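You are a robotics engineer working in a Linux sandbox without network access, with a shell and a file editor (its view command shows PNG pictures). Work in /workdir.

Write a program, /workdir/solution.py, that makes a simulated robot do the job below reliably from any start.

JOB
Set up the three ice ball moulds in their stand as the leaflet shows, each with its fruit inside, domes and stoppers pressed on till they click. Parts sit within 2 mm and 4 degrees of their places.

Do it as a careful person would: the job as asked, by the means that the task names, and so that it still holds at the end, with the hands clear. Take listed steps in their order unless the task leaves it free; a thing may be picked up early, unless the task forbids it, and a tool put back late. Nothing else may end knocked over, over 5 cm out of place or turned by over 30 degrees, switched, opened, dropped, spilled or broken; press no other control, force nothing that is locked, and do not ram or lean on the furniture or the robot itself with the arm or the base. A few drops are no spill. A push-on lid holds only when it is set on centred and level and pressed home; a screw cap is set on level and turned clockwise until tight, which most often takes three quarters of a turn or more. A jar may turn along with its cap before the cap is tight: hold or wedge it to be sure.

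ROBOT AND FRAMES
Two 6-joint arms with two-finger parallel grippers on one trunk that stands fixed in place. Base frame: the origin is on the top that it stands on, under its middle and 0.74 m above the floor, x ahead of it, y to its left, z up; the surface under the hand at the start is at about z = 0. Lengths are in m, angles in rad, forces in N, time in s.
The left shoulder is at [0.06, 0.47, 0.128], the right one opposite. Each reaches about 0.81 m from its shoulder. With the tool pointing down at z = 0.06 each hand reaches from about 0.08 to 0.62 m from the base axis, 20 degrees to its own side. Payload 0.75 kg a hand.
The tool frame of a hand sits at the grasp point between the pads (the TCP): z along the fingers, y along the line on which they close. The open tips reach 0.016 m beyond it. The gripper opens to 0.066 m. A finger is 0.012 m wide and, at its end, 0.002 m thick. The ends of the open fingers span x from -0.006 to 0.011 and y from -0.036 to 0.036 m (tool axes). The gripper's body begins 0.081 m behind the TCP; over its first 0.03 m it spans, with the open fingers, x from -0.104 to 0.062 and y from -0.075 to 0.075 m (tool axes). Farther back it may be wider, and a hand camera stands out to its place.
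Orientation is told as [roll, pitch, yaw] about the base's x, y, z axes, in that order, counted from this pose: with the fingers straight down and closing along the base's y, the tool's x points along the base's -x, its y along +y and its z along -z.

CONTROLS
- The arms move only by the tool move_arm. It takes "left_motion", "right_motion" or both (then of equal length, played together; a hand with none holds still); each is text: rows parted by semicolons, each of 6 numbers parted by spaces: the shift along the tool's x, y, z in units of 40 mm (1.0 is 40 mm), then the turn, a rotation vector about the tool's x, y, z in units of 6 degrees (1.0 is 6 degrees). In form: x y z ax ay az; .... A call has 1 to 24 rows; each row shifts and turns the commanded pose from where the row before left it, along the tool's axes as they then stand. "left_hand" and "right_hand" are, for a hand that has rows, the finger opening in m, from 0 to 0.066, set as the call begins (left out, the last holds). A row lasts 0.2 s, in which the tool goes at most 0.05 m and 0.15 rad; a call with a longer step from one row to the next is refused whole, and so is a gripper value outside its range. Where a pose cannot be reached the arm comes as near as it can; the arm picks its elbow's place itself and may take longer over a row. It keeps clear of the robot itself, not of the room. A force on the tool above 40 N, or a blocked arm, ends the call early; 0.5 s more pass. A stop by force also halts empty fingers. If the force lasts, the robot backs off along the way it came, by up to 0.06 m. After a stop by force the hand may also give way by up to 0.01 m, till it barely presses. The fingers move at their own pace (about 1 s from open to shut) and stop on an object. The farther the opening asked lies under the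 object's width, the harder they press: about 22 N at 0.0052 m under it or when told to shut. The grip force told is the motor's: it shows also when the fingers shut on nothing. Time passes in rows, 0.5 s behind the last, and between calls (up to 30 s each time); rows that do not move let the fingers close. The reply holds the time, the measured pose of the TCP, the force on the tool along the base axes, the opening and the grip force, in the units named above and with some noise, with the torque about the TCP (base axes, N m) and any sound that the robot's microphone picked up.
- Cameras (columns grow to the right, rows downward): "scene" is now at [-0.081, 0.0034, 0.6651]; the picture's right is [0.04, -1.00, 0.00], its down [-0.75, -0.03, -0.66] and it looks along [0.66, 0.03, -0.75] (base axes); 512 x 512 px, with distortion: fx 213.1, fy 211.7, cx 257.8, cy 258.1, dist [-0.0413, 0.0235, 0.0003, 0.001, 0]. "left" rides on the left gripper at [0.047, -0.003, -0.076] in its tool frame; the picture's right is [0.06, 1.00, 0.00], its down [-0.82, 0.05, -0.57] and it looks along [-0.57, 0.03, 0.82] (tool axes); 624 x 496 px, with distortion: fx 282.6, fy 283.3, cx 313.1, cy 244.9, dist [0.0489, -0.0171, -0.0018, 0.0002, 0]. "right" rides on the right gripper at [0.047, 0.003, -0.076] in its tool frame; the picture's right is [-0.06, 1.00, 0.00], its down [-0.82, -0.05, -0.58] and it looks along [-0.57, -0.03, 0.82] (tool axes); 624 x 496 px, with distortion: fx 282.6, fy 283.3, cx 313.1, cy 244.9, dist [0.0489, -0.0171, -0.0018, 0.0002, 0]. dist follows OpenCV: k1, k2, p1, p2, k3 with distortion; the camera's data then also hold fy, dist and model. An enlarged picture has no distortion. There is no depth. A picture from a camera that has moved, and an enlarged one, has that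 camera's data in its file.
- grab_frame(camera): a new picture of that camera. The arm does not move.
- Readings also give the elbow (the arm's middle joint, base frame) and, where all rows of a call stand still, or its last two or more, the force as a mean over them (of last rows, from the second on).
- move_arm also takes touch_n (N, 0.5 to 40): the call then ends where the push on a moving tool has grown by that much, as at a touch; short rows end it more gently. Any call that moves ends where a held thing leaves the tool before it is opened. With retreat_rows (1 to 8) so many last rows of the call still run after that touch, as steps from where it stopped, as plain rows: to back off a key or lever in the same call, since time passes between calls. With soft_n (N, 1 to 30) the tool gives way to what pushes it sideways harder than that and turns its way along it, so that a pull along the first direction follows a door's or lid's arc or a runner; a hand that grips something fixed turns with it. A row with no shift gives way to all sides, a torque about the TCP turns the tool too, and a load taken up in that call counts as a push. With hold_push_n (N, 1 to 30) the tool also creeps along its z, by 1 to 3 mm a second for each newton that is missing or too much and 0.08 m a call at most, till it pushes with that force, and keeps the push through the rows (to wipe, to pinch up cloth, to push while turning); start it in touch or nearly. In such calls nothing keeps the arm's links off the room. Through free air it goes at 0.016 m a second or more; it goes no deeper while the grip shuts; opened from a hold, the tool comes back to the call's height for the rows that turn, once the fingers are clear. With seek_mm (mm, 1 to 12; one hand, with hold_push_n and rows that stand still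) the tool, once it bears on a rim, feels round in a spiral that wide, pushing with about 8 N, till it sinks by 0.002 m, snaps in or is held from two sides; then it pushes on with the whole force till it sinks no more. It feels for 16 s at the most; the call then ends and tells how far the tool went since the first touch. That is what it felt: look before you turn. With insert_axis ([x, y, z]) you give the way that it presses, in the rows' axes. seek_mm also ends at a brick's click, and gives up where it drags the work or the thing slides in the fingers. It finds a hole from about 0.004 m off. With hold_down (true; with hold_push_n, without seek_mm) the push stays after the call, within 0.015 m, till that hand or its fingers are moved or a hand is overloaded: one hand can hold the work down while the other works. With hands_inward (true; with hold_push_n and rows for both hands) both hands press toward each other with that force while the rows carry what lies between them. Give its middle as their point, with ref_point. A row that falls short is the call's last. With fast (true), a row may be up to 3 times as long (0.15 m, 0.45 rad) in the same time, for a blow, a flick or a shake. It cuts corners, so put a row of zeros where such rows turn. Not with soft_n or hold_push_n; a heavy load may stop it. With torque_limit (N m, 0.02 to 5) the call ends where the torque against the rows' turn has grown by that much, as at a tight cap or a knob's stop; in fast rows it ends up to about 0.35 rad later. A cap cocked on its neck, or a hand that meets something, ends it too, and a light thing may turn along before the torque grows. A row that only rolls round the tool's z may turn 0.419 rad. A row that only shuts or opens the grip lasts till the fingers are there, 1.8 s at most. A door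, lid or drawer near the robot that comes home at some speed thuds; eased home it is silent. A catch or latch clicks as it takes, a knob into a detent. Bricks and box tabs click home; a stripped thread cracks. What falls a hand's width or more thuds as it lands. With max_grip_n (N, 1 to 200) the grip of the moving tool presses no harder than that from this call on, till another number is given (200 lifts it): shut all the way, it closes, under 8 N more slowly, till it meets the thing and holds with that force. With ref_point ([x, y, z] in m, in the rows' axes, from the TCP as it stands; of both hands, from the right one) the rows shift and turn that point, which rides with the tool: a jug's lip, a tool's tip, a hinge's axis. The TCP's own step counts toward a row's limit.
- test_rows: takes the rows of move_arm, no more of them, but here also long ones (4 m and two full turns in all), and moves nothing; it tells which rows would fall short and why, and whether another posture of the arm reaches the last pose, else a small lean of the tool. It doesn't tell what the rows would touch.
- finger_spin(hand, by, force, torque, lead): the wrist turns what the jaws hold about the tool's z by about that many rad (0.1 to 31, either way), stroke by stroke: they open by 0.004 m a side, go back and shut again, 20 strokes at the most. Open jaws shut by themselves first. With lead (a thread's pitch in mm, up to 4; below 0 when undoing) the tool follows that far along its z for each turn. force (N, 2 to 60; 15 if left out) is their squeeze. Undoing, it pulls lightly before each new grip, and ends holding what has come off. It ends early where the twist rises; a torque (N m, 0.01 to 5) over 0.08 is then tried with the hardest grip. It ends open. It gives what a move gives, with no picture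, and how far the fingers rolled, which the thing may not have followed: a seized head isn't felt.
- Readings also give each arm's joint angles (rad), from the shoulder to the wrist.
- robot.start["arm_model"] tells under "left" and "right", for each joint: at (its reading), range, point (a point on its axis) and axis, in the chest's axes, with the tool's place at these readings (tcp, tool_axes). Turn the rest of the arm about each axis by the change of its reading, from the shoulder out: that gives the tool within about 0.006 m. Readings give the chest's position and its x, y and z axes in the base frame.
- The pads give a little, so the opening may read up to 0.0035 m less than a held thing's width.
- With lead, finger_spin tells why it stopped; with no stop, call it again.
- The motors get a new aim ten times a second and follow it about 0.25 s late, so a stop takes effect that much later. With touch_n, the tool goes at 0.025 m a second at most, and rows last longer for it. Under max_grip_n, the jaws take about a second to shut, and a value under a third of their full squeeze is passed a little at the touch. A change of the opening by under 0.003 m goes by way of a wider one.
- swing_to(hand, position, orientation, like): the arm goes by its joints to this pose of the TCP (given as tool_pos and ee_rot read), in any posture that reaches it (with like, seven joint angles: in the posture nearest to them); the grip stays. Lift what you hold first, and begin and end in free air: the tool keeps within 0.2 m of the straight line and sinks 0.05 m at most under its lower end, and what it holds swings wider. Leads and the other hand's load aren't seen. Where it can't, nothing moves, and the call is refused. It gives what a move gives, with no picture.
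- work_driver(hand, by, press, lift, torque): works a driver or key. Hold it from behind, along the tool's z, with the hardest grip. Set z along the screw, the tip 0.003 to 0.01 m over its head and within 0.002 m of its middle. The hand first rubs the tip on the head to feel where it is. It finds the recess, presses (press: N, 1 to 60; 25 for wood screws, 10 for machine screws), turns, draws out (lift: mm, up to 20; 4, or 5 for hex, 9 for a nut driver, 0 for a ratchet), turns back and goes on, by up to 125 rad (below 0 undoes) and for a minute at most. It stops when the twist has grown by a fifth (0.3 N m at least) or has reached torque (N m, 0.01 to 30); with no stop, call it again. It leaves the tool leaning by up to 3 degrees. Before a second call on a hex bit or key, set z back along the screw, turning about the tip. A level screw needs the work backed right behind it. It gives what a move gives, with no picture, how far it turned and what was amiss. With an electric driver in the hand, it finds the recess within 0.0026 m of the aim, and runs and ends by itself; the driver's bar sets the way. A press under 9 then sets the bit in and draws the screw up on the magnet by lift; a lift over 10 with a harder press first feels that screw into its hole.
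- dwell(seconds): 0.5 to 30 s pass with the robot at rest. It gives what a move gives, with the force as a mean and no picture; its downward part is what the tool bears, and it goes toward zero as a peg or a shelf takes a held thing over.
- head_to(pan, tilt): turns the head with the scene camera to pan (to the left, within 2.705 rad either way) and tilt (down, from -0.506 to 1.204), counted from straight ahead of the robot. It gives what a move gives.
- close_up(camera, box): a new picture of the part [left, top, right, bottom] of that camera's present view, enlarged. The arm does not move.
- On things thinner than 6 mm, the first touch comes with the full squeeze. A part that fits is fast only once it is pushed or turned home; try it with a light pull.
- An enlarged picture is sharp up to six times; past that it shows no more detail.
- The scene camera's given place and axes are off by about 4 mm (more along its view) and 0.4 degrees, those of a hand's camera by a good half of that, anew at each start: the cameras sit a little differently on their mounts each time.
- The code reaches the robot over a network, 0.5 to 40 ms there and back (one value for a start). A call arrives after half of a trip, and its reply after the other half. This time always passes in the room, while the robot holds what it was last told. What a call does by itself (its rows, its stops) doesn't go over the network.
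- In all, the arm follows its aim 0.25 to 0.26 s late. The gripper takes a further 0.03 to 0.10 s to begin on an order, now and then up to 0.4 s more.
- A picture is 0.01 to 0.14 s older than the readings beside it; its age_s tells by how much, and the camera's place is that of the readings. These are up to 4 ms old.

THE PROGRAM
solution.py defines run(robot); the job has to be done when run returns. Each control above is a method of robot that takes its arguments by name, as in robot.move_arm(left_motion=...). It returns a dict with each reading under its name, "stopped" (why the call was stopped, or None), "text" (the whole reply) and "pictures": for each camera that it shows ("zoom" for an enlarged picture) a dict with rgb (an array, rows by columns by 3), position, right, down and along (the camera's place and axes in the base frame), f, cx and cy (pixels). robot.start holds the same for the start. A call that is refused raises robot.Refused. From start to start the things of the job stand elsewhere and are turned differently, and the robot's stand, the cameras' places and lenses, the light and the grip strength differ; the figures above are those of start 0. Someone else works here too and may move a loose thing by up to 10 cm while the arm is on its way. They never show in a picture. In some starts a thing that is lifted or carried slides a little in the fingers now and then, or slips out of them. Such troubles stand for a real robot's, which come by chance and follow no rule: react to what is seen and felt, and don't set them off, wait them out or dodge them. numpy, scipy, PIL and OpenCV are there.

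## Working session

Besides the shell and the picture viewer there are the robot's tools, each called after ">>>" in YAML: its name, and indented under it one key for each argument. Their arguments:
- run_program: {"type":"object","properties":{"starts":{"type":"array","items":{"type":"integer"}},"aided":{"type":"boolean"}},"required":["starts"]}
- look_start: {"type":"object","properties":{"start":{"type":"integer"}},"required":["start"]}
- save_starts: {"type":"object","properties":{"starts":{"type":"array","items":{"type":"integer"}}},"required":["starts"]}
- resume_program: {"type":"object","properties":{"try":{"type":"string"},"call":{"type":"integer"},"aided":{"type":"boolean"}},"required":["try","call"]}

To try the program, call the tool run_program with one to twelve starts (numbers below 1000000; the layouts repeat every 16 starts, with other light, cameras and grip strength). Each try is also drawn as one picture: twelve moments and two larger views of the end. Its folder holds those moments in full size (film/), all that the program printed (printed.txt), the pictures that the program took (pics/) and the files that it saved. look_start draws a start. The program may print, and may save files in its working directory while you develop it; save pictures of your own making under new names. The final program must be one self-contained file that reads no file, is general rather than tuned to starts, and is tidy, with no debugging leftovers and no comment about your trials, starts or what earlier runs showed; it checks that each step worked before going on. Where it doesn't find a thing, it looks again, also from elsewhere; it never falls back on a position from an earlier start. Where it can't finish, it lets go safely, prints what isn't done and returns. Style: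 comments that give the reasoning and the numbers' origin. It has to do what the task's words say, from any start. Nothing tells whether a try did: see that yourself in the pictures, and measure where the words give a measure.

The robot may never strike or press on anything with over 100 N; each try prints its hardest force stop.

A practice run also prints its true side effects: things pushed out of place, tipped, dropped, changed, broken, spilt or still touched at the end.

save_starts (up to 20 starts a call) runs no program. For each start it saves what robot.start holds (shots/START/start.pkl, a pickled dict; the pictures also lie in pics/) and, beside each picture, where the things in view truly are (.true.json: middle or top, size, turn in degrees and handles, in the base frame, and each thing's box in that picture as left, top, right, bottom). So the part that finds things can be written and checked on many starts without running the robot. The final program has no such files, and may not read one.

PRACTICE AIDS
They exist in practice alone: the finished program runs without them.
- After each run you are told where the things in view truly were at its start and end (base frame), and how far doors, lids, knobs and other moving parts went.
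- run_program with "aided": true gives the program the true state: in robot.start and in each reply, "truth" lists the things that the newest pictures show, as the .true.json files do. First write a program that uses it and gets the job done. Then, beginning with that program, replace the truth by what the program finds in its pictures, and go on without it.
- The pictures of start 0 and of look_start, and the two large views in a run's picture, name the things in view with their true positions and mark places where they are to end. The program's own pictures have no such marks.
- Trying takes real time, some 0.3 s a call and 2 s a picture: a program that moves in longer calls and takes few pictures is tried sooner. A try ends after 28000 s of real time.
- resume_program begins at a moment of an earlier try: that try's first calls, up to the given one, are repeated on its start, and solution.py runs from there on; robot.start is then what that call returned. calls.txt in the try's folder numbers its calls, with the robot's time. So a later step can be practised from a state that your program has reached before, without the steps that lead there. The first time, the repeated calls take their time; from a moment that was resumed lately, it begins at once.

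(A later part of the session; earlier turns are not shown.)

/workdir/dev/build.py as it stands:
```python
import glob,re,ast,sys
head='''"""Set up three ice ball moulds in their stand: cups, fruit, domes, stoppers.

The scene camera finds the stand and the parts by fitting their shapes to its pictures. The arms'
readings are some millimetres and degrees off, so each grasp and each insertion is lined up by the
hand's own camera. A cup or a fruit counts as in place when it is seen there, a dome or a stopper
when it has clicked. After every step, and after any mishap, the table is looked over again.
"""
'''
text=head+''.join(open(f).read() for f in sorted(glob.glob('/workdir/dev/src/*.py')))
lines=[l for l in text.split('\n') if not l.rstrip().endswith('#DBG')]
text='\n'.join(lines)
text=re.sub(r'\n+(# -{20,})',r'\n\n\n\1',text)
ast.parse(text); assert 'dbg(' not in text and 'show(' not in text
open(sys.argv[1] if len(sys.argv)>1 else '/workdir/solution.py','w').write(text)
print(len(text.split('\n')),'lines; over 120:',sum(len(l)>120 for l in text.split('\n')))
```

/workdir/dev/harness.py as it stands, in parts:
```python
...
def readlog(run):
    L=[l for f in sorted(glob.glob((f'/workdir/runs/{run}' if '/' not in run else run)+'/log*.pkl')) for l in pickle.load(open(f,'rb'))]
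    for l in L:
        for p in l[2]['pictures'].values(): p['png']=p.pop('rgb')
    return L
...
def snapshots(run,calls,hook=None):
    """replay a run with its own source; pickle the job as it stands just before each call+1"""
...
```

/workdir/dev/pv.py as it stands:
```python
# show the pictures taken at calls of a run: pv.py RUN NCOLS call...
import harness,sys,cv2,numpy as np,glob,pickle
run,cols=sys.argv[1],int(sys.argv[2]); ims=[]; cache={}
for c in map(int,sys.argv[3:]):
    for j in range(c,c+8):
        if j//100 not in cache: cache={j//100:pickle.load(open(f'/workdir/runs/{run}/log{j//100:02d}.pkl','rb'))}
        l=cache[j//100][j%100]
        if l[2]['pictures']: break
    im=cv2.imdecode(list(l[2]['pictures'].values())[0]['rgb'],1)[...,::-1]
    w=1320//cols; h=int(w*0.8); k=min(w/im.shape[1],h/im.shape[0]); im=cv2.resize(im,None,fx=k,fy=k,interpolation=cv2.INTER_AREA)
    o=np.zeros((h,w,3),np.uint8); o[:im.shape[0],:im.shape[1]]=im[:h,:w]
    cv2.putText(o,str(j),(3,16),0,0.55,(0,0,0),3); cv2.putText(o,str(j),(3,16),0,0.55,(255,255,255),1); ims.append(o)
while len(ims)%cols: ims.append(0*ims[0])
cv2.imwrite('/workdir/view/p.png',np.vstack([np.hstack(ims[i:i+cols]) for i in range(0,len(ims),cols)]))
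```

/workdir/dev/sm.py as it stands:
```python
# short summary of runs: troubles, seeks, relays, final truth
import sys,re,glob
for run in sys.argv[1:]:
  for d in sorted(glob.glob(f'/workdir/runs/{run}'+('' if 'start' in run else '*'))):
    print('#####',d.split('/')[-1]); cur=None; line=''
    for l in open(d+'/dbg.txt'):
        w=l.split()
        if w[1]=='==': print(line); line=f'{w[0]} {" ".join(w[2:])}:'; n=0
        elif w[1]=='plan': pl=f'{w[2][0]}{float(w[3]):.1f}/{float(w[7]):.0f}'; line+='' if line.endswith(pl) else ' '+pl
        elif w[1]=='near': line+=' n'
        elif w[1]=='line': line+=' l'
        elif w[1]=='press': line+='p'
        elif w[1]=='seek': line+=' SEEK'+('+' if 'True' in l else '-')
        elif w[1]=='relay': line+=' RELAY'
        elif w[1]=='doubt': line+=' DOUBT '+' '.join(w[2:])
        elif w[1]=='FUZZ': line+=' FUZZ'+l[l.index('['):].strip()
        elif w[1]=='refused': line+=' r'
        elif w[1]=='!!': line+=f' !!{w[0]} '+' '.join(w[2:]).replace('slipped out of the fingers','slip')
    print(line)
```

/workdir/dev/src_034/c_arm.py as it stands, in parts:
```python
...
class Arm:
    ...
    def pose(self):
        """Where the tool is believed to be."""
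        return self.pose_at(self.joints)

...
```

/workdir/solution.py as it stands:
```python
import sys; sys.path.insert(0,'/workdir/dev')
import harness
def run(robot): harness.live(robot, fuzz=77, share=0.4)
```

>>> run_program:
  starts: [300,301,306,310,312,314,323,327]
  aided: true

```text
start 300: the program ran to its end; ended at 1101 s after 713 calls; force stops 0; side effects: none; picture: runs/036_start300/film.png
truly, at the start (base frame, m): mould cup middle [0.431, 0.405, 0.029], turned 103.0 degrees; cherry middle [0.253, 0.404, 0.022], turned -100.0 degrees; mould cup middle [0.417, 0.254, 0.029], turned -67.0 degrees; melon ball middle [0.357, 0.102, 0.012], turned 89.0 degrees; mould cup middle [0.232, 0.482, 0.018], turned -114.0 degrees; green grape middle [0.172, 0.236, 0.01], turned -168.0 degrees; mould dome middle [0.202, -0.374, 0.026], turned 158.0 degrees; mould stopper middle [0.438, -0.334, 0.012], turned 75.0 degrees; mould dome middle [0.174, -0.065, 0.021], turned 55.0 degrees; mould stopper middle [0.345, -0.387, 0.009], turned 11.0 degrees; mould dome middle [0.346, -0.174, 0.032], turned -95.0 degrees; mould stopper middle [0.43, -0.036, 0.012], turned -36.0 degrees; dome board middle [0.306, -0.256, 0.01], turned -78.0 degrees; ice mould stand middle [0.28, 0.05, 0.012], turned -90.0 degrees; ice ball moulds leaflet middle [0.596, 0.063, 0.133], turned -94.0 degrees; fruit board middle [0.339, 0.339, 0.007], turned -88.0 degrees
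truly, at the end (base frame, m): mould cup middle [0.285, 0.126, 0.028], turned 54.0 degrees; mould cup middle [0.285, 0.05, 0.028], turned -99.0 degrees; melon ball middle [0.285, 0.049, 0.028], turned 58.0 degrees; mould cup middle [0.285, -0.026, 0.028], turned 25.0 degrees; mould dome middle [0.285, 0.126, 0.06], turned 98.0 degrees; mould stopper middle [0.285, 0.126, 0.083], turned 151.0 degrees; mould dome middle [0.285, 0.05, 0.06], turned 70.0 degrees; mould stopper middle [0.285, 0.05, 0.083], turned 45.0 degrees; mould dome middle [0.285, -0.026, 0.06], turned -146.0 degrees; mould stopper middle [0.285, -0.026, 0.083], turned -135.0 degrees; fruit board middle [0.339, 0.339, 0.007], turned -88.0 degrees; dome board middle [0.306, -0.256, 0.01], turned -78.0 degrees; checked tea towel middle [0.267, 0.699, 0.019], its own corners [[0.354, 0.665, 0.01], [0.28, 0.741, 0.001], [0.174, 0.782, 0.001], [0.284, 0.634, 0.042]], 20% lying open; cocktail napkin middle [0.105, 0.698, 0.015], its own corners [[0.082, 0.72, 0.004], [0.071, 0.82, 0.001], [0.094, 0.636, 0.033], [0.187, 0.652, 0.001]], 32% lying open
Looking again: the blue cup slipped out of the fingers.
Looking again: the teal cup slipped out of the fingers.
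Looking again: the teal cup has moved.
Looking again: the teal cup looks different from each side.
Looking again: the teal cup looks different from each side.
Looking again: the teal cup has moved.
Looking again: the fingers did not close on the teal cup.
Looking again: the teal cup has moved.
Looking again: the right arm was stopped near its goal: it is not where it was sent.
Looking again: the cherry slipped out of the fingers.
Looking again: the grape slipped out of the fingers.
Looking again: the blue dome slipped out of the fingers.
Looking again: the teal dome slipped out of the fingers.
Looking again: the teal stopper slipped out of the fingers.
All three moulds are set up.

start 301: the program ran to its end; ended at 816 s after 669 calls; force stops 0; side effects: none; picture: runs/036_start301/film.png
truly, at the start (base frame, m): mould cup middle [0.38, 0.241, 0.029], turned 159.0 degrees; cherry middle [0.438, 0.181, 0.011], turned 179.0 degrees; mould cup middle [0.476, 0.323, 0.023], turned 33.0 degrees; melon ball middle [0.259, 0.444, 0.023], turned 120.0 degrees; mould cup middle [0.39, 0.057, 0.018], turned 17.0 degrees; green grape middle [0.299, 0.367, 0.021], turned 19.0 degrees; mould dome middle [0.399, -0.382, 0.022], turned 105.0 degrees; mould stopper middle [0.39, -0.069, 0.012], turned 79.0 degrees; mould dome middle [0.176, -0.054, 0.021], turned 177.0 degrees; mould stopper middle [0.41, -0.217, 0.009], turned 79.0 degrees; mould dome middle [0.207, -0.39, 0.021], turned 38.0 degrees; mould stopper middle [0.291, -0.342, 0.023], turned -135.0 degrees; fruit board middle [0.35, 0.331, 0.007], turned -93.0 degrees; dome board middle [0.289, -0.245, 0.01], turned -92.0 degrees; ice mould stand middle [0.28, 0.05, 0.012], turned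 -90.0 degrees; ice ball moulds leaflet middle [0.588, 0.034, 0.133], turned -86.0 degrees
truly, at the end (base frame, m): mould cup middle [0.285, 0.126, 0.028], turned 114.0 degrees; cherry middle [0.286, 0.126, 0.027], turned -149.0 degrees; mould cup middle [0.286, 0.05, 0.028], turned 0.0 degrees; melon ball middle [0.285, 0.05, 0.028], turned 59.0 degrees; mould cup middle [0.285, -0.026, 0.028], turned 31.0 degrees; green grape middle [0.286, -0.027, 0.026], turned -27.0 degrees; mould dome middle [0.285, 0.126, 0.06], turned 177.0 degrees; mould stopper middle [0.285, 0.126, 0.083], turned 80.0 degrees; mould dome middle [0.158, 0.219, 0.02], turned -53.0 degrees; mould stopper middle [0.41, -0.217, 0.009], turned 79.0 degrees; mould dome middle [0.285, -0.026, 0.06], turned 68.0 degrees; mould stopper middle [0.285, -0.026, 0.083], turned -150.0 degrees; fruit board middle [0.35, 0.331, 0.007], turned -93.0 degrees; dome board middle [0.289, -0.245, 0.01], turned -92.0 degrees; checked tea towel middle [0.267, 0.7, 0.019], its own corners [[0.354, 0.665, 0.01], [0.28, 0.741, 0.001], [0.174, 0.782, 0.001], [0.284, 0.634, 0.042]], 20% lying open; cocktail napkin middle [0.105, 0.698, 0.015], its own corners [[0.082, 0.72, 0.004], [0.071, 0.82, 0.001], [0.094, 0.636, 0.033], [0.187, 0.652, 0.001]], 32% lying open
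Looking again: the pink cup slipped out of the fingers.
Looking again: the grape slipped out of the fingers.
Looking again: the blue dome slipped out of the fingers.
Looking again: the pink dome slipped out of the fingers.
Looking again: the pink dome is not where it was seen.
Looking again: the pink dome is not where it was seen.
Looking again: the pink dome is not where it was seen.
Looking again: the pink dome is not where it was seen.
Looking again: the pink dome is not where it was seen.
Looking again: the pink dome is not where it was seen.
Looking again: the pink dome has moved.
Not in place: pink dome, pink stopper.

start 306: the program ran to its end; ended at 772 s after 554 calls; force stops 0; side effects: none; picture: runs/036_start306/film.png
truly, at the start (base frame, m): mould cup middle [0.211, 0.279, 0.026], turned -91.0 degrees; cherry middle [0.321, 0.343, 0.022], turned 35.0 degrees; mould cup middle [0.399, 0.121, 0.018], turned -32.0 degrees; melon ball middle [0.315, 0.281, 0.023], turned -96.0 degrees; mould cup middle [0.413, 0.474, 0.018], turned 62.0 degrees; green grape middle [0.191, 0.207, 0.01], turned 12.0 degrees; mould dome middle [0.214, -0.322, 0.032], turned -14.0 degrees; mould stopper middle [0.221, -0.193, 0.023], turned 82.0 degrees; mould dome middle [0.304, -0.319, 0.032], turned -144.0 degrees; mould stopper middle [0.416, -0.275, 0.009], turned -98.0 degrees; mould dome middle [0.183, 0.022, 0.021], turned -76.0 degrees; mould stopper middle [0.447, -0.174, 0.012], turned -155.0 degrees; ice ball moulds leaflet middle [0.562, 0.08, 0.133], turned -89.0 degrees; fruit board middle [0.325, 0.318, 0.007], turned -90.0 degrees; ice mould stand middle [0.28, 0.05, 0.012], turned -90.0 degrees; dome board middle [0.3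, -0.227, 0.01], turned -97.0 degrees
truly, at the end (base frame, m): mould cup middle [0.286, 0.126, 0.028], turned -45.0 degrees; cherry middle [0.285, 0.126, 0.027], turned -11.0 degrees; mould cup middle [0.285, 0.051, 0.028], turned 152.0 degrees; melon ball middle [0.284, 0.051, 0.028], turned -113.0 degrees; mould cup middle [0.285, -0.025, 0.028], turned -30.0 degrees; mould dome middle [0.286, 0.126, 0.06], turned 76.0 degrees; mould stopper middle [0.286, 0.126, 0.083], turned 19.0 degrees; mould dome middle [0.285, 0.051, 0.06], turned -127.0 degrees; mould stopper middle [0.285, 0.051, 0.083], turned 89.0 degrees; mould dome middle [0.285, -0.025, 0.06], turned -86.0 degrees; mould stopper middle [0.285, -0.025, 0.083], turned 13.0 degrees; fruit board middle [0.325, 0.318, 0.007], turned -90.0 degrees; dome board middle [0.3, -0.227, 0.01], turned -97.0 degrees; checked tea towel middle [0.267, 0.699, 0.019], its own corners [[0.354, 0.665, 0.01], [0.28, 0.741, 0.001], [0.174, 0.782, 0.001], [0.284, 0.634, 0.042]], 20% lying open; cocktail napkin middle [0.105, 0.698, 0.015], its own corners [[0.082, 0.72, 0.004], [0.071, 0.82, 0.001], [0.094, 0.636, 0.033], [0.187, 0.652, 0.001]], 32% lying open; ice ball moulds leaflet middle [0.562, 0.08, 0.133], turned -89.0 degrees
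Looking again: the blue cup has moved.
Looking again: the blue cup slipped out of the fingers.
Looking again: the pink cup slipped out of the fingers.
Looking again: the grape slipped out of the fingers.
Looking again: the blue dome slipped out of the fingers.
Looking again: the pink dome slipped out of the fingers.
Looking again: the blue stopper slipped out of the fingers.
All three moulds are set up.

start 310: the program ran to its end; ended at 645 s after 471 calls; force stops 0; side effects: none; picture: runs/036_start310/film.png
truly, at the start (base frame, m): mould cup middle [0.27, 0.475, 0.018], turned -90.0 degrees; cherry middle [0.088, 0.199, 0.011], turned 27.0 degrees; mould cup middle [0.305, 0.164, 0.018], turned -16.0 degrees; melon ball middle [0.245, 0.4, 0.023], turned -127.0 degrees; mould cup middle [0.098, 0.337, 0.018], turned -37.0 degrees; green grape middle [0.27, 0.352, 0.021], turned -174.0 degrees; mould dome middle [0.085, -0.293, 0.021], turned 154.0 degrees; mould stopper middle [0.17, -0.33, 0.023], turned -96.0 degrees; mould dome middle [0.3, -0.133, 0.032], turned 44.0 degrees; mould stopper middle [0.152, -0.249, 0.023], turned -26.0 degrees; mould dome middle [0.103, -0.188, 0.028], turned 158.0 degrees; mould stopper middle [0.342, 0.04, 0.012], turned 125.0 degrees; ice ball moulds leaflet middle [0.504, 0.067, 0.133], turned -89.0 degrees; ice mould stand middle [0.18, 0.05, 0.012], turned -90.0 degrees; dome board middle [0.22, -0.226, 0.01], turned -84.0 degrees; fruit board middle [0.228, 0.318, 0.007], turned -90.0 degrees
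truly, at the end (base frame, m): mould cup middle [0.185, 0.126, 0.028], turned 165.0 degrees; mould cup middle [0.185, 0.05, 0.028], turned 88.0 degrees; melon ball middle [0.185, 0.049, 0.028], turned -178.0 degrees; mould cup middle [0.185, -0.027, 0.028], turned -4.0 degrees; green grape middle [0.185, -0.028, 0.026], turned 141.0 degrees; mould dome middle [0.185, 0.126, 0.06], turned 34.0 degrees; mould stopper middle [0.185, 0.126, 0.083], turned 22.0 degrees; mould dome middle [0.185, 0.05, 0.06], turned 56.0 degrees; mould stopper middle [0.185, 0.05, 0.083], turned 123.0 degrees; mould dome middle [0.185, -0.027, 0.06], turned -158.0 degrees; mould stopper middle [0.185, -0.027, 0.083], turned 118.0 degrees; fruit board middle [0.228, 0.318, 0.007], turned -90.0 degrees; dome board middle [0.22, -0.226, 0.01], turned -84.0 degrees; checked tea towel middle [0.167, 0.699, 0.019], its own corners [[0.254, 0.665, 0.01], [0.18, 0.741, 0.001], [0.074, 0.782, 0.001], [0.184, 0.634, 0.042]], 20% lying open; ice ball moulds leaflet middle [0.504, 0.067, 0.133], turned -89.0 degrees
Looking again: the melon ball slipped out of the fingers.
Looking again: the teal dome slipped out of the fingers.
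Looking again: the teal stopper slipped out of the fingers.
All three moulds are set up.

start 312: the program ran to its end; ended at 727 s after 522 calls; force stops 0; side effects: none; picture: runs/036_start312/film.png
truly, at the start (base frame, m): mould cup middle [0.19, 0.362, 0.018], turned -66.0 degrees; cherry middle [0.437, 0.437, 0.011], turned -17.0 degrees; mould cup middle [0.421, 0.266, 0.029], turned 70.0 degrees; melon ball middle [0.198, 0.266, 0.012], turned 62.0 degrees; mould cup middle [0.27, 0.424, 0.029], turned -92.0 degrees; green grape middle [0.4, 0.074, 0.01], turned 167.0 degrees; mould dome middle [0.212, -0.252, 0.028], turned -14.0 degrees; mould stopper middle [0.175, 0.088, 0.012], turned 149.0 degrees; mould dome middle [0.396, -0.042, 0.021], turned -157.0 degrees; mould stopper middle [0.425, -0.116, 0.012], turned 14.0 degrees; mould dome middle [0.394, -0.32, 0.032], turned 68.0 degrees; mould stopper middle [0.428, 0.023, 0.012], turned 174.0 degrees; ice mould stand middle [0.28, 0.05, 0.012], turned -90.0 degrees; ice ball moulds leaflet middle [0.578, 0.034, 0.133], turned -90.0 degrees; dome board middle [0.332, -0.244, 0.01], turned -104.0 degrees; fruit board middle [0.325, 0.318, 0.007], turned -90.0 degrees
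truly, at the end (base frame, m): mould cup middle [0.286, 0.126, 0.028], turned -65.0 degrees; mould cup middle [0.285, 0.051, 0.028], turned -158.0 degrees; melon ball middle [0.286, 0.05, 0.028], turned 2.0 degrees; mould cup middle [0.285, -0.026, 0.028], turned -152.0 degrees; green grape middle [0.284, -0.025, 0.026], turned 166.0 degrees; mould dome middle [0.286, 0.126, 0.06], turned 37.0 degrees; mould stopper middle [0.286, 0.126, 0.083], turned 134.0 degrees; mould dome middle [0.285, 0.051, 0.06], turned -142.0 degrees; mould stopper middle [0.285, 0.051, 0.083], turned 105.0 degrees; mould dome middle [0.285, -0.026, 0.06], turned 111.0 degrees; mould stopper middle [0.285, -0.026, 0.083], turned 113.0 degrees; fruit board middle [0.325, 0.318, 0.007], turned -90.0 degrees; dome board middle [0.332, -0.244, 0.01], turned -104.0 degrees; checked tea towel middle [0.267, 0.699, 0.019], its own corners [[0.354, 0.665, 0.01], [0.28, 0.741, 0.001], [0.174, 0.782, 0.001], [0.284, 0.634, 0.042]], 20% lying open; cocktail napkin middle [0.105, 0.698, 0.015], its own corners [[0.082, 0.72, 0.004], [0.071, 0.82, 0.001], [0.094, 0.636, 0.033], [0.187, 0.652, 0.001]], 32% lying open
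Looking again: the pink cup slipped out of the fingers.
Looking again: the cherry slipped out of the fingers.
Looking again: the blue dome is not where it was seen.
Looking again: the blue dome slipped out of the fingers.
All three moulds are set up.

start 314: the program ran to its end; ended at 978 s after 699 calls; force stops 0; side effects: none; picture: runs/036_start314/film.png
truly, at the start (base frame, m): mould cup middle [0.4, 0.343, 0.024], turned 78.0 degrees; cherry middle [0.345, 0.178, 0.011], turned 77.0 degrees; mould cup middle [0.282, 0.328, 0.029], turned 26.0 degrees; melon ball middle [0.175, 0.401, 0.023], turned -13.0 degrees; mould cup middle [0.136, 0.277, 0.018], turned 25.0 degrees; green grape middle [0.358, 0.47, 0.01], turned 96.0 degrees; mould dome middle [0.124, -0.194, 0.021], turned -49.0 degrees; mould stopper middle [0.362, -0.266, 0.023], turned 136.0 degrees; mould dome middle [0.346, -0.198, 0.032], turned -87.0 degrees; mould stopper middle [0.19, -0.26, 0.023], turned -70.0 degrees; mould dome middle [0.375, 0.055, 0.021], turned -168.0 degrees; mould stopper middle [0.122, -0.098, 0.012], turned 64.0 degrees; ice mould stand middle [0.23, 0.05, 0.012], turned -90.0 degrees; fruit board middle [0.275, 0.318, 0.007], turned -90.0 degrees; dome board middle [0.275, -0.218, 0.01], turned -90.0 degrees; ice ball moulds leaflet middle [0.552, 0.083, 0.133], turned -92.0 degrees
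truly, at the end (base frame, m): mould cup middle [0.235, 0.126, 0.028], turned 20.0 degrees; cherry middle [0.236, 0.126, 0.027], turned 88.0 degrees; mould cup middle [0.235, 0.051, 0.028], turned 49.0 degrees; mould cup middle [0.16, 0.115, 0.029], turned -73.0 degrees; green grape middle [0.358, 0.47, 0.01], turned 96.0 degrees; mould dome middle [0.235, 0.126, 0.06], turned -93.0 degrees; mould stopper middle [0.235, 0.126, 0.083], turned -149.0 degrees; mould dome middle [0.235, 0.051, 0.06], turned 3.0 degrees; mould stopper middle [0.235, 0.051, 0.083], turned 46.0 degrees; mould dome middle [0.375, 0.055, 0.021], turned -168.0 degrees; mould stopper middle [0.122, -0.098, 0.012], turned 64.0 degrees; fruit board middle [0.275, 0.318, 0.007], turned -90.0 degrees; dome board middle [0.275, -0.218, 0.01], turned -90.0 degrees; checked tea towel middle [0.217, 0.7, 0.019], its own corners [[0.304, 0.665, 0.01], [0.23, 0.741, 0.001], [0.124, 0.782, 0.001], [0.234, 0.634, 0.042]], 20% lying open; ice ball moulds leaflet middle [0.552, 0.083, 0.133], turned -92.0 degrees
Looking again: the blue cup slipped out of the fingers.
Looking again: the pink cup slipped out of the fingers.
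Looking again: the teal cup slipped out of the fingers.
Looking again: the teal cup is not where it was seen.
Looking again: the teal cup is not where it was seen.
Looking again: the teal cup has moved.
Looking again: the teal cup has moved.
Looking again: the teal cup is not where it was seen.
Looking again: the teal cup is not where it was seen.
Looking again: the teal cup has moved.
Looking again: the teal cup is not where it was seen.
Looking again: the melon ball slipped out of the fingers.
Looking again: the blue dome slipped out of the fingers.
Looking again: the pink dome slipped out of the fingers.
Looking again: the pink stopper has moved.
Not in place: teal cup, grape, teal dome, teal stopper.

start 323: the program ran to its end; ended at 671 s after 489 calls; force stops 0; side effects: none; picture: runs/036_start323/film.png
truly, at the start (base frame, m): mould cup middle [0.123, 0.336, 0.018], turned -70.0 degrees; cherry middle [0.372, 0.344, 0.022], turned -123.0 degrees; mould cup middle [0.2, 0.434, 0.029], turned 34.0 degrees; melon ball middle [0.334, 0.178, 0.012], turned 161.0 degrees; mould cup middle [0.12, 0.242, 0.018], turned 62.0 degrees; green grape middle [0.259, 0.223, 0.021], turned -176.0 degrees; mould dome middle [0.134, -0.111, 0.021], turned -103.0 degrees; mould stopper middle [0.3, -0.09, 0.012], turned -75.0 degrees; mould dome middle [0.349, -0.01, 0.021], turned 72.0 degrees; mould stopper middle [0.19, -0.349, 0.012], turned 32.0 degrees; mould dome middle [0.304, -0.379, 0.021], turned 113.0 degrees; mould stopper middle [0.162, -0.23, 0.012], turned 85.0 degrees; fruit board middle [0.287, 0.338, 0.007], turned -83.0 degrees; ice ball moulds leaflet middle [0.54, 0.057, 0.133], turned -93.0 degrees; ice mould stand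 middle [0.23, 0.05, 0.012], turned -90.0 degrees; dome board middle [0.275, -0.218, 0.01], turned -90.0 degrees
truly, at the end (base frame, m): mould cup middle [0.236, 0.126, 0.028], turned -69.0 degrees; cherry middle [0.236, 0.127, 0.027], turned -167.0 degrees; mould cup middle [0.235, 0.05, 0.028], turned -10.0 degrees; melon ball middle [0.236, 0.051, 0.028], turned 132.0 degrees; mould cup middle [0.235, -0.026, 0.028], turned 19.0 degrees; green grape middle [0.235, -0.025, 0.026], turned 111.0 degrees; mould dome middle [0.236, 0.126, 0.06], turned -74.0 degrees; mould stopper middle [0.236, 0.126, 0.083], turned 44.0 degrees; mould dome middle [0.235, 0.05, 0.06], turned 90.0 degrees; mould stopper middle [0.235, 0.05, 0.083], turned -31.0 degrees; mould dome middle [0.235, -0.026, 0.06], turned 179.0 degrees; mould stopper middle [0.235, -0.026, 0.083], turned 77.0 degrees; fruit board middle [0.287, 0.338, 0.007], turned -83.0 degrees; dome board middle [0.275, -0.218, 0.01], turned -90.0 degrees; checked tea towel middle [0.217, 0.699, 0.019], its own corners [[0.304, 0.665, 0.01], [0.23, 0.741, 0.001], [0.124, 0.782, 0.001], [0.234, 0.634, 0.042]], 20% lying open
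Looking again: the cherry slipped out of the fingers.
Looking again: the blue stopper slipped out of the fingers.
Looking again: the pink stopper slipped out of the fingers.
All three moulds are set up.

start 327: the program ran to its end; ended at 1435 s after 1059 calls; force stops 1, the hardest at 40 N; side effects: none; picture: runs/036_start327/film.png
truly, at the start (base frame, m): mould cup middle [0.339, 0.295, 0.029], turned -151.0 degrees; cherry middle [0.256, 0.328, 0.022], turned 8.0 degrees; mould cup middle [0.4, 0.067, 0.018], turned 42.0 degrees; melon ball middle [0.178, 0.299, 0.012], turned 101.0 degrees; mould cup middle [0.233, 0.449, 0.024], turned 145.0 degrees; green grape middle [0.331, 0.472, 0.01], turned -83.0 degrees; mould dome middle [0.411, -0.364, 0.021], turned 95.0 degrees; mould stopper middle [0.446, -0.123, 0.009], turned -86.0 degrees; mould dome middle [0.456, -0.279, 0.021], turned 162.0 degrees; mould stopper middle [0.356, -0.367, 0.012], turned -33.0 degrees; mould dome middle [0.341, -0.261, 0.032], turned 41.0 degrees; mould stopper middle [0.189, -0.03, 0.012], turned 32.0 degrees; dome board middle [0.325, -0.218, 0.01], turned -90.0 degrees; ice mould stand middle [0.28, 0.05, 0.012], turned -90.0 degrees; fruit board middle [0.319, 0.311, 0.007], turned -93.0 degrees; ice ball moulds leaflet middle [0.583, 0.022, 0.133], turned -85.0 degrees
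truly, at the end (base frame, m): mould cup middle [0.285, 0.127, 0.028], turned -177.0 degrees; cherry middle [0.285, 0.127, 0.027], turned -4.0 degrees; mould cup middle [0.285, 0.051, 0.028], turned 55.0 degrees; mould cup middle [0.285, -0.026, 0.028], turned -130.0 degrees; green grape middle [0.284, -0.026, 0.026], turned 141.0 degrees; mould dome middle [0.285, 0.127, 0.06], turned 116.0 degrees; mould stopper middle [0.285, 0.127, 0.083], turned -45.0 degrees; mould dome middle [0.285, 0.051, 0.06], turned -155.0 degrees; mould stopper middle [0.285, 0.051, 0.083], turned 117.0 degrees; mould dome middle [0.285, -0.026, 0.06], turned 55.0 degrees; mould stopper middle [0.239, -0.022, 0.022], turned 13.0 degrees; fruit board middle [0.319, 0.311, 0.007], turned -93.0 degrees; dome board middle [0.325, -0.218, 0.01], turned -90.0 degrees; checked tea towel middle [0.267, 0.7, 0.019], its own corners [[0.354, 0.665, 0.01], [0.28, 0.741, 0.001], [0.174, 0.782, 0.001], [0.284, 0.634, 0.042]], 20% lying open; cocktail napkin middle [0.105, 0.698, 0.015], its own corners [[0.082, 0.72, 0.004], [0.071, 0.82, 0.001], [0.094, 0.636, 0.033], [0.187, 0.652, 0.001]], 32% lying open; ice mould stand middle [0.28, 0.05, 0.012], turned -90.0 degrees
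Looking again: the blue cup is not where it was seen.
Looking again: the teal cup slipped out of the fingers.
Looking again: the melon ball slipped out of the fingers.
Looking again: the blue dome slipped out of the fingers.
Looking again: the pink stopper slipped out of the fingers.
Looking again: the teal stopper slipped out of the fingers.
Looking again: the teal stopper is not where it was seen.
Looking again: the teal stopper is not where it was seen.
Looking again: the teal stopper is not where it was seen.
Looking again: the teal stopper is nowhere to be seen.
Looking again: the teal stopper is not where it was seen.
Looking again: the teal stopper is not where it was seen.
Looking again: the teal stopper is not where it was seen.
Looking again: the teal stopper is not where it was seen.
Not in place: teal stopper.
```

```bash
cd /workdir; python3 dev/build.py; python3 dev/sm.py 036_start301 | grep -E 'pink dome' | cut -c1-200;  python3 dev/sm.py 036_start314 036_start300| grep -E 'teal cup' | cut -c1-200; python3 dev/sm.py 036_start327 | grep -E 'teal stopper' | cut -c1-200
```

```text
2236 lines; over 120: 0
309 pink dome: l0.0/0 l0.1/0 n FUZZ[260.6 42.7 112.1] !!324 the pink dome slip
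331 pink dome: l12.0/150 l11.7/150 n RELAY
359 pink dome: !!364 the pink dome is not where it was seen
369 pink dome: l0.0/0 !!397 the pink dome is not where it was seen
402 pink dome: l0.1/0 !!430 the pink dome is not where it was seen
435 pink dome: l0.8/10 !!466 the pink dome is not where it was seen
472 pink dome: l0.1/0 l0.3/0 !!503 the pink dome is not where it was seen
509 pink dome: !!537 the pink dome is not where it was seen
542 pink dome: l0.1/0 !!573 the pink dome has moved
147 teal cup: l0.6/0 n FUZZ[187.6 138.7 100.5] !!162 the teal cup slip
169 teal cup: l0.8/10 !!173 the teal cup is not where it was seen
179 teal cup: l0.9/10 !!183 the teal cup is not where it was seen
189 teal cup: l1.1/10 !!221 the teal cup has moved
226 teal cup: l0.8/0 l1.3/10 l1.4/10 l0.9/0 !!268 the teal cup has moved
273 teal cup: r0.9/10 r2.4/20 !!310 the teal cup is not where it was seen
315 teal cup: !!344 the teal cup is not where it was seen
349 teal cup: l1.4/10 !!384 the teal cup has moved
389 teal cup: l0.7/0 !!422 the teal cup is not where it was seen
98 teal cup: l0.8/0 n FUZZ[328.8 18.2 97.9] !!114 the teal cup slip
121 teal cup: r2.2/20 r0.9/0 r1.3/0 !!133 the teal cup has moved
138 teal cup: l2.8/30 l1.2/10 l3.0/30 l1.1/10 l3.1/30 !!156 the teal cup looks different from each side
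161 teal cup: l2.8/30 l1.3/10 l1.2/10 l3.1/30 l1.2/10 !!179 the teal cup looks different from each side
184 teal cup: l2.7/30 l1.2/10 l0.9/0 !!193 the teal cup has moved
198 teal cup: l2.8/30 l1.3/10 l1.1/0 n !!210 the fingers did not close on the teal cup
215 teal cup: r2.2/20 r1.4/0 !!221 the teal cup has moved
226 teal cup: r2.2/20 r1.4/10 n n n l l !!250 the right arm was stopped near its goal: it is not where it was sent r r r r RELAY
268 teal cup: r0.5/0 n l l lpppp
541 teal stopper: r0.2/0 r0.3/0 n FUZZ[239.3 -23.5 118.6] !!556 the teal stopper slip
563 teal stopper: !!659 the teal stopper is not where it was seen
664 teal stopper: !!704 the teal stopper is not where it was seen
710 teal stopper: !!750 the teal stopper is not where it was seen
755 teal stopper: r r r r r r !!876 the teal stopper is nowhere to be seen
881 teal stopper: !!913 the teal stopper is not where it was seen
918 teal stopper: !!950 the teal stopper is not where it was seen
955 teal stopper: r0.5/0 !!998 the teal stopper is not where it was seen
1004 teal stopper: !!1054 the teal stopper is not where it was seen
```

```bash
cd /workdir; awk '$1>=355 && $1<=403' runs/036_start301/dbg.txt | cut -c1-180; echo; awk '$1>=165 && $1<=222' runs/036_start314/dbg.txt | cut -c1-200; cd dev; python3 pv.py 036_start301 3 334 357 364 393 397 430; cp ../view/p.png ../view/p1.png; python3 pv.py 036_start314 3 166 173 183 214 219 221
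```

```text
359    on seat 0.82 0.82
359    mounted blue [3.04 0.18]
359    on seat 0.77 0.77
359    mounted teal [4.0 0.3]
359 == pink dome
360   sight ()
361   sight ((1.01, pink dome, -1, 122), (0.96, pink dome, -1, 122))
364   sight ()
364 !! the pink dome is not where it was seen
369    on seat 0.82 0.82
369    mounted blue [2.99 0.19]
369    on seat 0.78 0.78
369    mounted teal [4.0 0.2]
369 == pink dome
370   sight ()
371   sight ()
372   sight ()
373   sight ()
374   sight ()
375   sight ()
376   sight ()
377   sight ()
378   sight ((1.20, pink stopper, 5, 100))
379   sight ()
380   sight ()
381   sight ()
382   sight ((1.19, pink stopper, 6, 92))
383   sight ()
384   sight ((1.20, pink stopper, 5, 101))
385   sight ((1.19, pink stopper, 5, 91))
386   sight ()
387   sight ()
388   sight ()
391    on seat 0.00 0.01
391   seat? 0.66 [2.62 0.74 0.16] False
394   sight ((0.94, pink dome, 9, 5), (1.05, pink stopper, 0, 85), (1.00, pink stopper, 0, 85))
395  plan left 0.04 tilt 4.90 lean 0.00 [-1.09 -0.15 2.35 -0.16 0.89 -0.33]
397   sight ()
397 !! the pink dome is not where it was seen
402    on seat 0.82 0.82
402    mounted blue [3.03 0.20]
402    on seat 0.77 0.77
402    mounted teal [4.0 0.2]
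402 == pink dome
403   sight ()

169    on seat 0.69 0.69
169    mounted blue [1.5 3.5]
169    on seat 0.76 0.76
169    mounted pink [2.60 0.90]
169 == teal cup
170  plan left 0.81 tilt 11.45 lean 10.00 [-1.41 0.26 1.89 0.22 1.08 1.07]
173   sight ()
173 !! the teal cup is not where it was seen
179    on seat 0.69 0.69
179    mounted blue [1.5 3.4]
179    on seat 0.76 0.76
179    mounted pink [2.96 3.10]
179 == teal cup
180  plan left 0.86 tilt 13.44 lean 10.00 [-1.44 0.22 1.96 0.30 0.99 0.52]
183   sight ()
183 !! the teal cup is not where it was seen
189    on seat 0.74 0.74
189    mounted blue [2.42 2.30]
189    on seat 0.76 0.76
189    mounted pink [2.90 2.63]
189 == teal cup
190   sight ()
191   sight ((0.90, teal dome, 13, 21))
192   sight ((1.55, teal dome, -1, 0))
193   sight ()
194   sight ((1.21, teal stopper, 3, 0))
195   sight ()
196   sight ((1.54, teal dome, 2, 0))
197   sight ((1.53, teal dome, 0, 0))
198   sight ()
199   sight ()
200   sight ()
201   sight ()
202   sight ()
203   sight ()
204   sight ()
205   sight ()
206   sight ()
207   sight ()
208   sight ()
211    on seat 0.00 0.00
211   seat? 0.63 [-2.19 0.77 0.50] False
215   sight ((0.97, teal cup, -3, 92), (1.17, teal stopper, -7, 0))
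218   sight ((0.95, teal cup, -4, 17), (0.92, teal cup, -4, 17))
218   spot [8.4 0.9 -5.1] 17.49
219  plan left 1.08 tilt 12.53 lean 10.00 [-1.27 0.10 2.15 -0.01 0.68 -1.27]
221 !! the teal cup has moved
```

View /workdir/view/p1.png

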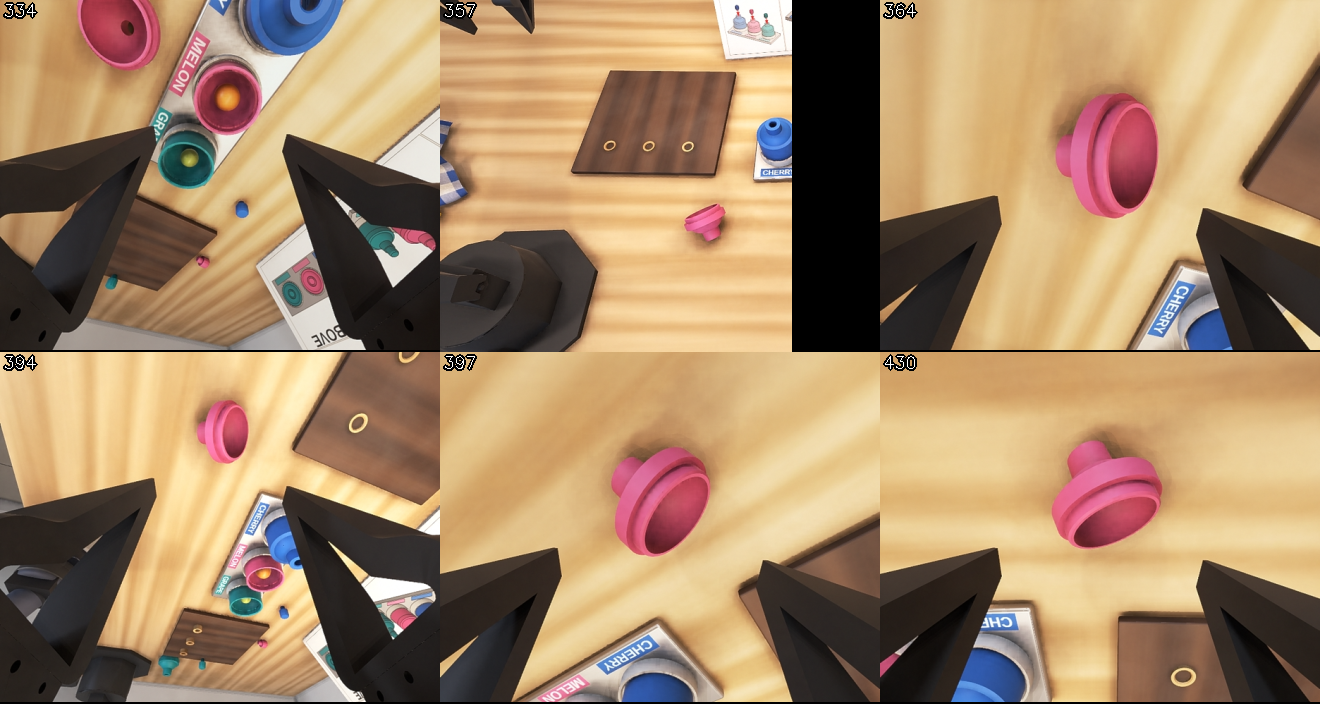

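View /workdir/view/p.png

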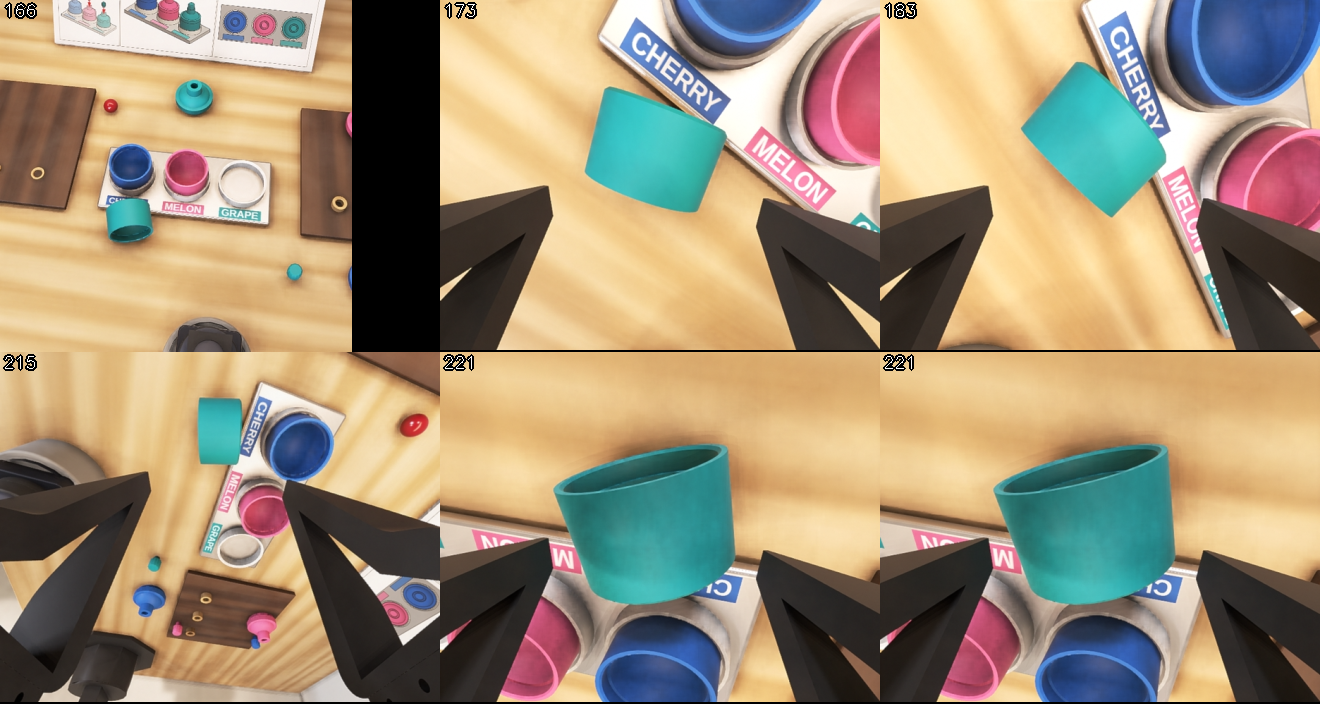

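```bash
cd /workdir; awk '$1>=560 && $1<=705' runs/036_start327/dbg.txt | grep -v 'sight ()' | cut -c1-180; echo; awk '$1>=118 && $1<=160' runs/036_start300/dbg.txt | grep -v -E 'seat|mounted' | cut -c1-160; cd dev; python3 pv.py 036_start327 3 560 566 589 593 655 659; cp ../view/p.png ../view/p1.png; python3 pv.py 036_start300 3 118 125 128 131 141 144
```

```text
563    on seat 0.76 0.76
563    mounted blue [2.54 0.24]
563    on seat 0.76 0.76
563    mounted pink [1.94 0.05]
563 == teal stopper
566   seat? 0.60 [1.47 0.23 1.17] False
589   seat? 0.60 [1.81 0.88 0.50] False
654   sight ((0.91, teal stopper, 6, 90))
659 !! the teal stopper is not where it was seen
664    on seat 0.76 0.76
664    mounted blue [2.84 0.30]
664    on seat 0.76 0.76
664    mounted pink [2.05 0.48]
664    on seat 0.81 0.81
664    mounted teal [2.57 0.31]
664 == teal stopper
686   seat? 0.59 [0.95 1.06 0.86] False
699   sight ((0.96, teal stopper, 8, 90))
704 !! the teal stopper is not where it was seen

121 == teal cup
125  plan right 2.24 tilt 29.06 lean 20.00 [0.86 0.85 0.91 0.55 1.40 0.65]
127   sight ((1.08, teal cup, 13, 12), (1.07, teal cup, 10, 11), (0.99, teal cup, 7, 10), (0.97, teal cup, 10, 11), (0.93, teal dome, 29, 25), (0.93, teal dome,
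127   spot [5.4 -3.9 4.2] 11.51
128  plan right 0.90 tilt 11.51 lean 0.00 [1.02 0.65 1.18 0.12 1.08 0.97]
130   sight ((1.05, teal cup, -4, 23), (0.96, teal cup, 7, 7), (1.01, teal cup, -4, 23), (0.94, teal cup, 6, 7))
130   spot [-3.9 6.9 -12.4] 23.17
131  plan right 1.29 tilt 23.17 lean 0.00 [1.02 0.56 1.44 0.18 0.72 0.76]
133 !! the teal cup has moved
138 == teal cup
139  plan left 2.78 tilt 25.97 lean 30.00 [-0.86 0.83 0.95 -0.39 1.51 -0.19]
141   sight ((1.05, teal cup, 9, 15), (1.08, teal cup, 11, 16), (1.01, teal cup, 7, 15), (0.95, teal cup, 11, 16), (0.94, teal dome, 31, 24), (0.95, teal dome, 
141   spot [3.7 0.6 3.8] 16.47
142  plan left 1.17 tilt 7.27 lean 10.00 [-0.99 0.61 1.26 -0.05 1.17 0.08]
144   sight ((1.19, teal cup, -1, 48), (1.05, teal cup, -1, 48), (0.91, teal dome, 27, 15), (0.90, teal dome, 30, 15))
144   spot [-3.9 -1.2 -4.7] 47.65
145  plan left 3.02 tilt 25.39 lean 30.00 [-0.86 0.82 0.96 -0.38 1.50 -0.19]
147   sight ((1.10, teal cup, 10, 21), (1.07, teal cup, 12, 13), (0.99, teal cup, 7, 15), (0.92, teal cup, 11, 16), (0.94, teal dome, 32, 23), (0.95, teal dome,
147   spot [0.1 4.0 5.4] 20.92
148  plan left 1.15 tilt 13.20 lean 10.00 [-0.93 0.63 1.23 -0.20 1.22 -0.85]
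150   sight ((1.06, teal cup, 2, 21), (0.97, teal cup, 11, 2), (1.00, teal cup, 2, 21), (0.93, teal cup, 13, 0), (0.93, teal dome, 32, 29))
150   spot [1.3 -3.2 -8.1] 20.70
151  plan left 1.14 tilt 10.70 lean 10.00 [-1.09 0.61 1.30 0.21 1.13 -1.06]
153   sight ((1.14, teal cup, 0, 48), (1.07, teal cup, 0, 48))
153   spot [-0.5 -0.1 3.8] 47.58
154  plan left 3.10 tilt 25.33 lean 30.00 [-0.86 0.82 0.96 -0.38 1.50 -0.19]
156   sight ((1.05, teal cup, 9, 16), (1.06, teal cup, 11, 15), (0.99, teal cup, 6, 15), (0.92, teal cup, 10, 17), (0.95, teal dome, 32, 23), (0.96, teal dome, 
156   spot [3.3 1.5 2.8] 14.95
156 !! the teal cup looks different from each side
```

View /workdir/view/p1.png

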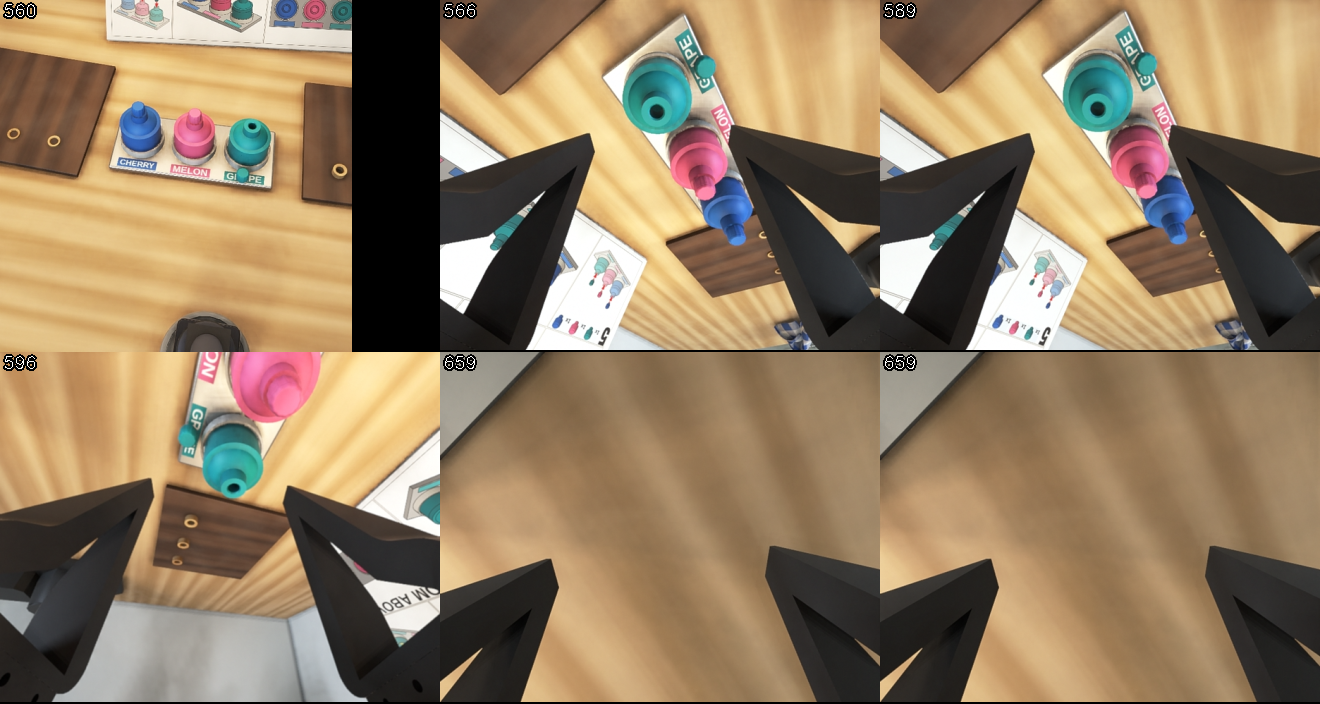

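View /workdir/view/p.png

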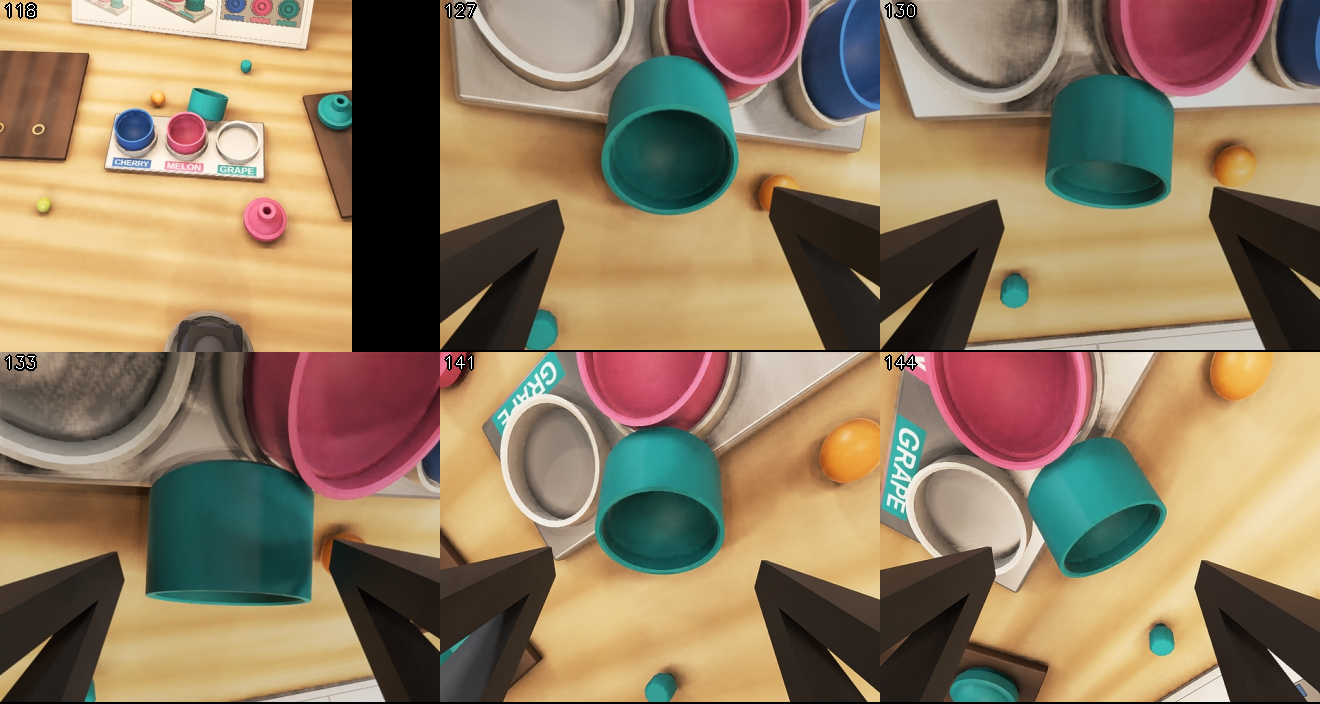

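```bash
cd /workdir/dev; cat > fit_ds.py <<'EOF'
# record every fit_part call of a run (replayed with its own source)
import harness,sys,pickle,numpy as np,cv2,os
run=sys.argv[1]; out=[]; seen=set()
def hook(ns,job,r):
    f=ns['fit_part']
    def g(view,blob,part,floor,ds):
        res=f(view,blob,part,floor,ds)
        n=next(i for i in range(len(r.log)-1,-1,-1) if r.log[i][2]['pictures'] and view.focal==list(r.log[i][2]['pictures'].values())[0]['f'] and np.allclose(view.centre,[list(r.log[i][2]['pictures'].values())[0][k] for k in('cx','cy')]))
        l=r.log[n]
        out.append(dict(run=run,n=n,cam=l[1].get('camera'),pic=list(l[2]['pictures'].values())[0],pose=view.pose.copy(),hidden=cv2.imencode('.png',view.hidden)[1],blob=cv2.imencode('.png',blob)[1],kind=part.kind,colour=part.colour,floor=floor,ds=ds,res=res,truth=l[2].get('truth')))
        return res
    ns['fit_part']=g
try: harness.snapshots(run,[10**6],hook)
except Exception as e: print(run,'EXC',repr(e))
os.makedirs('fit',exist_ok=True); pickle.dump(out,open(f'fit/{run}.pkl','wb')); print(run,len(out))
EOF
python3 - <<'EOF'
import harness
L=harness.readlog('036_start314'); print(L[173][2]['truth'][:3])
EOF
ls ../runs | grep -E '^03[126]' | tr '\n' ' '; (ls ../runs | grep -E '^03[126]_' | OMP_NUM_THREADS=1 xargs -P2 -n1 python3 fit_ds.py > /tmp/fitds.log 2>&1 &)
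```

```text
[{'name': 'mould cup', 'centre': [0.235, 0.126, 0.028], 'size': [0.057, 0.057, 0.036], 'yaw': 19.0, 'tilt': 0, 'foot_top_z': [0.01, 0.046]}, {'name': 'cherry', 'centre': [0.345, 0.178, 0.011], 'size': [0.022, 0.022, 0.022], 'yaw': 77.0, 'tilt': 0, 'foot_top_z': [0.0, 0.022]}, {'name': 'mould cup', 'centre': [0.235, 0.05, 0.028], 'size': [0.057, 0.057, 0.036], 'yaw': 48.0, 'tilt': 0, 'foot_top_z': [0.01, 0.046]}]
031_start13 031_start16 032_start18 032_start23 036_start300 036_start301 036_start306 036_start310 036_start312 036_start314 036_start323 036_start327 
```

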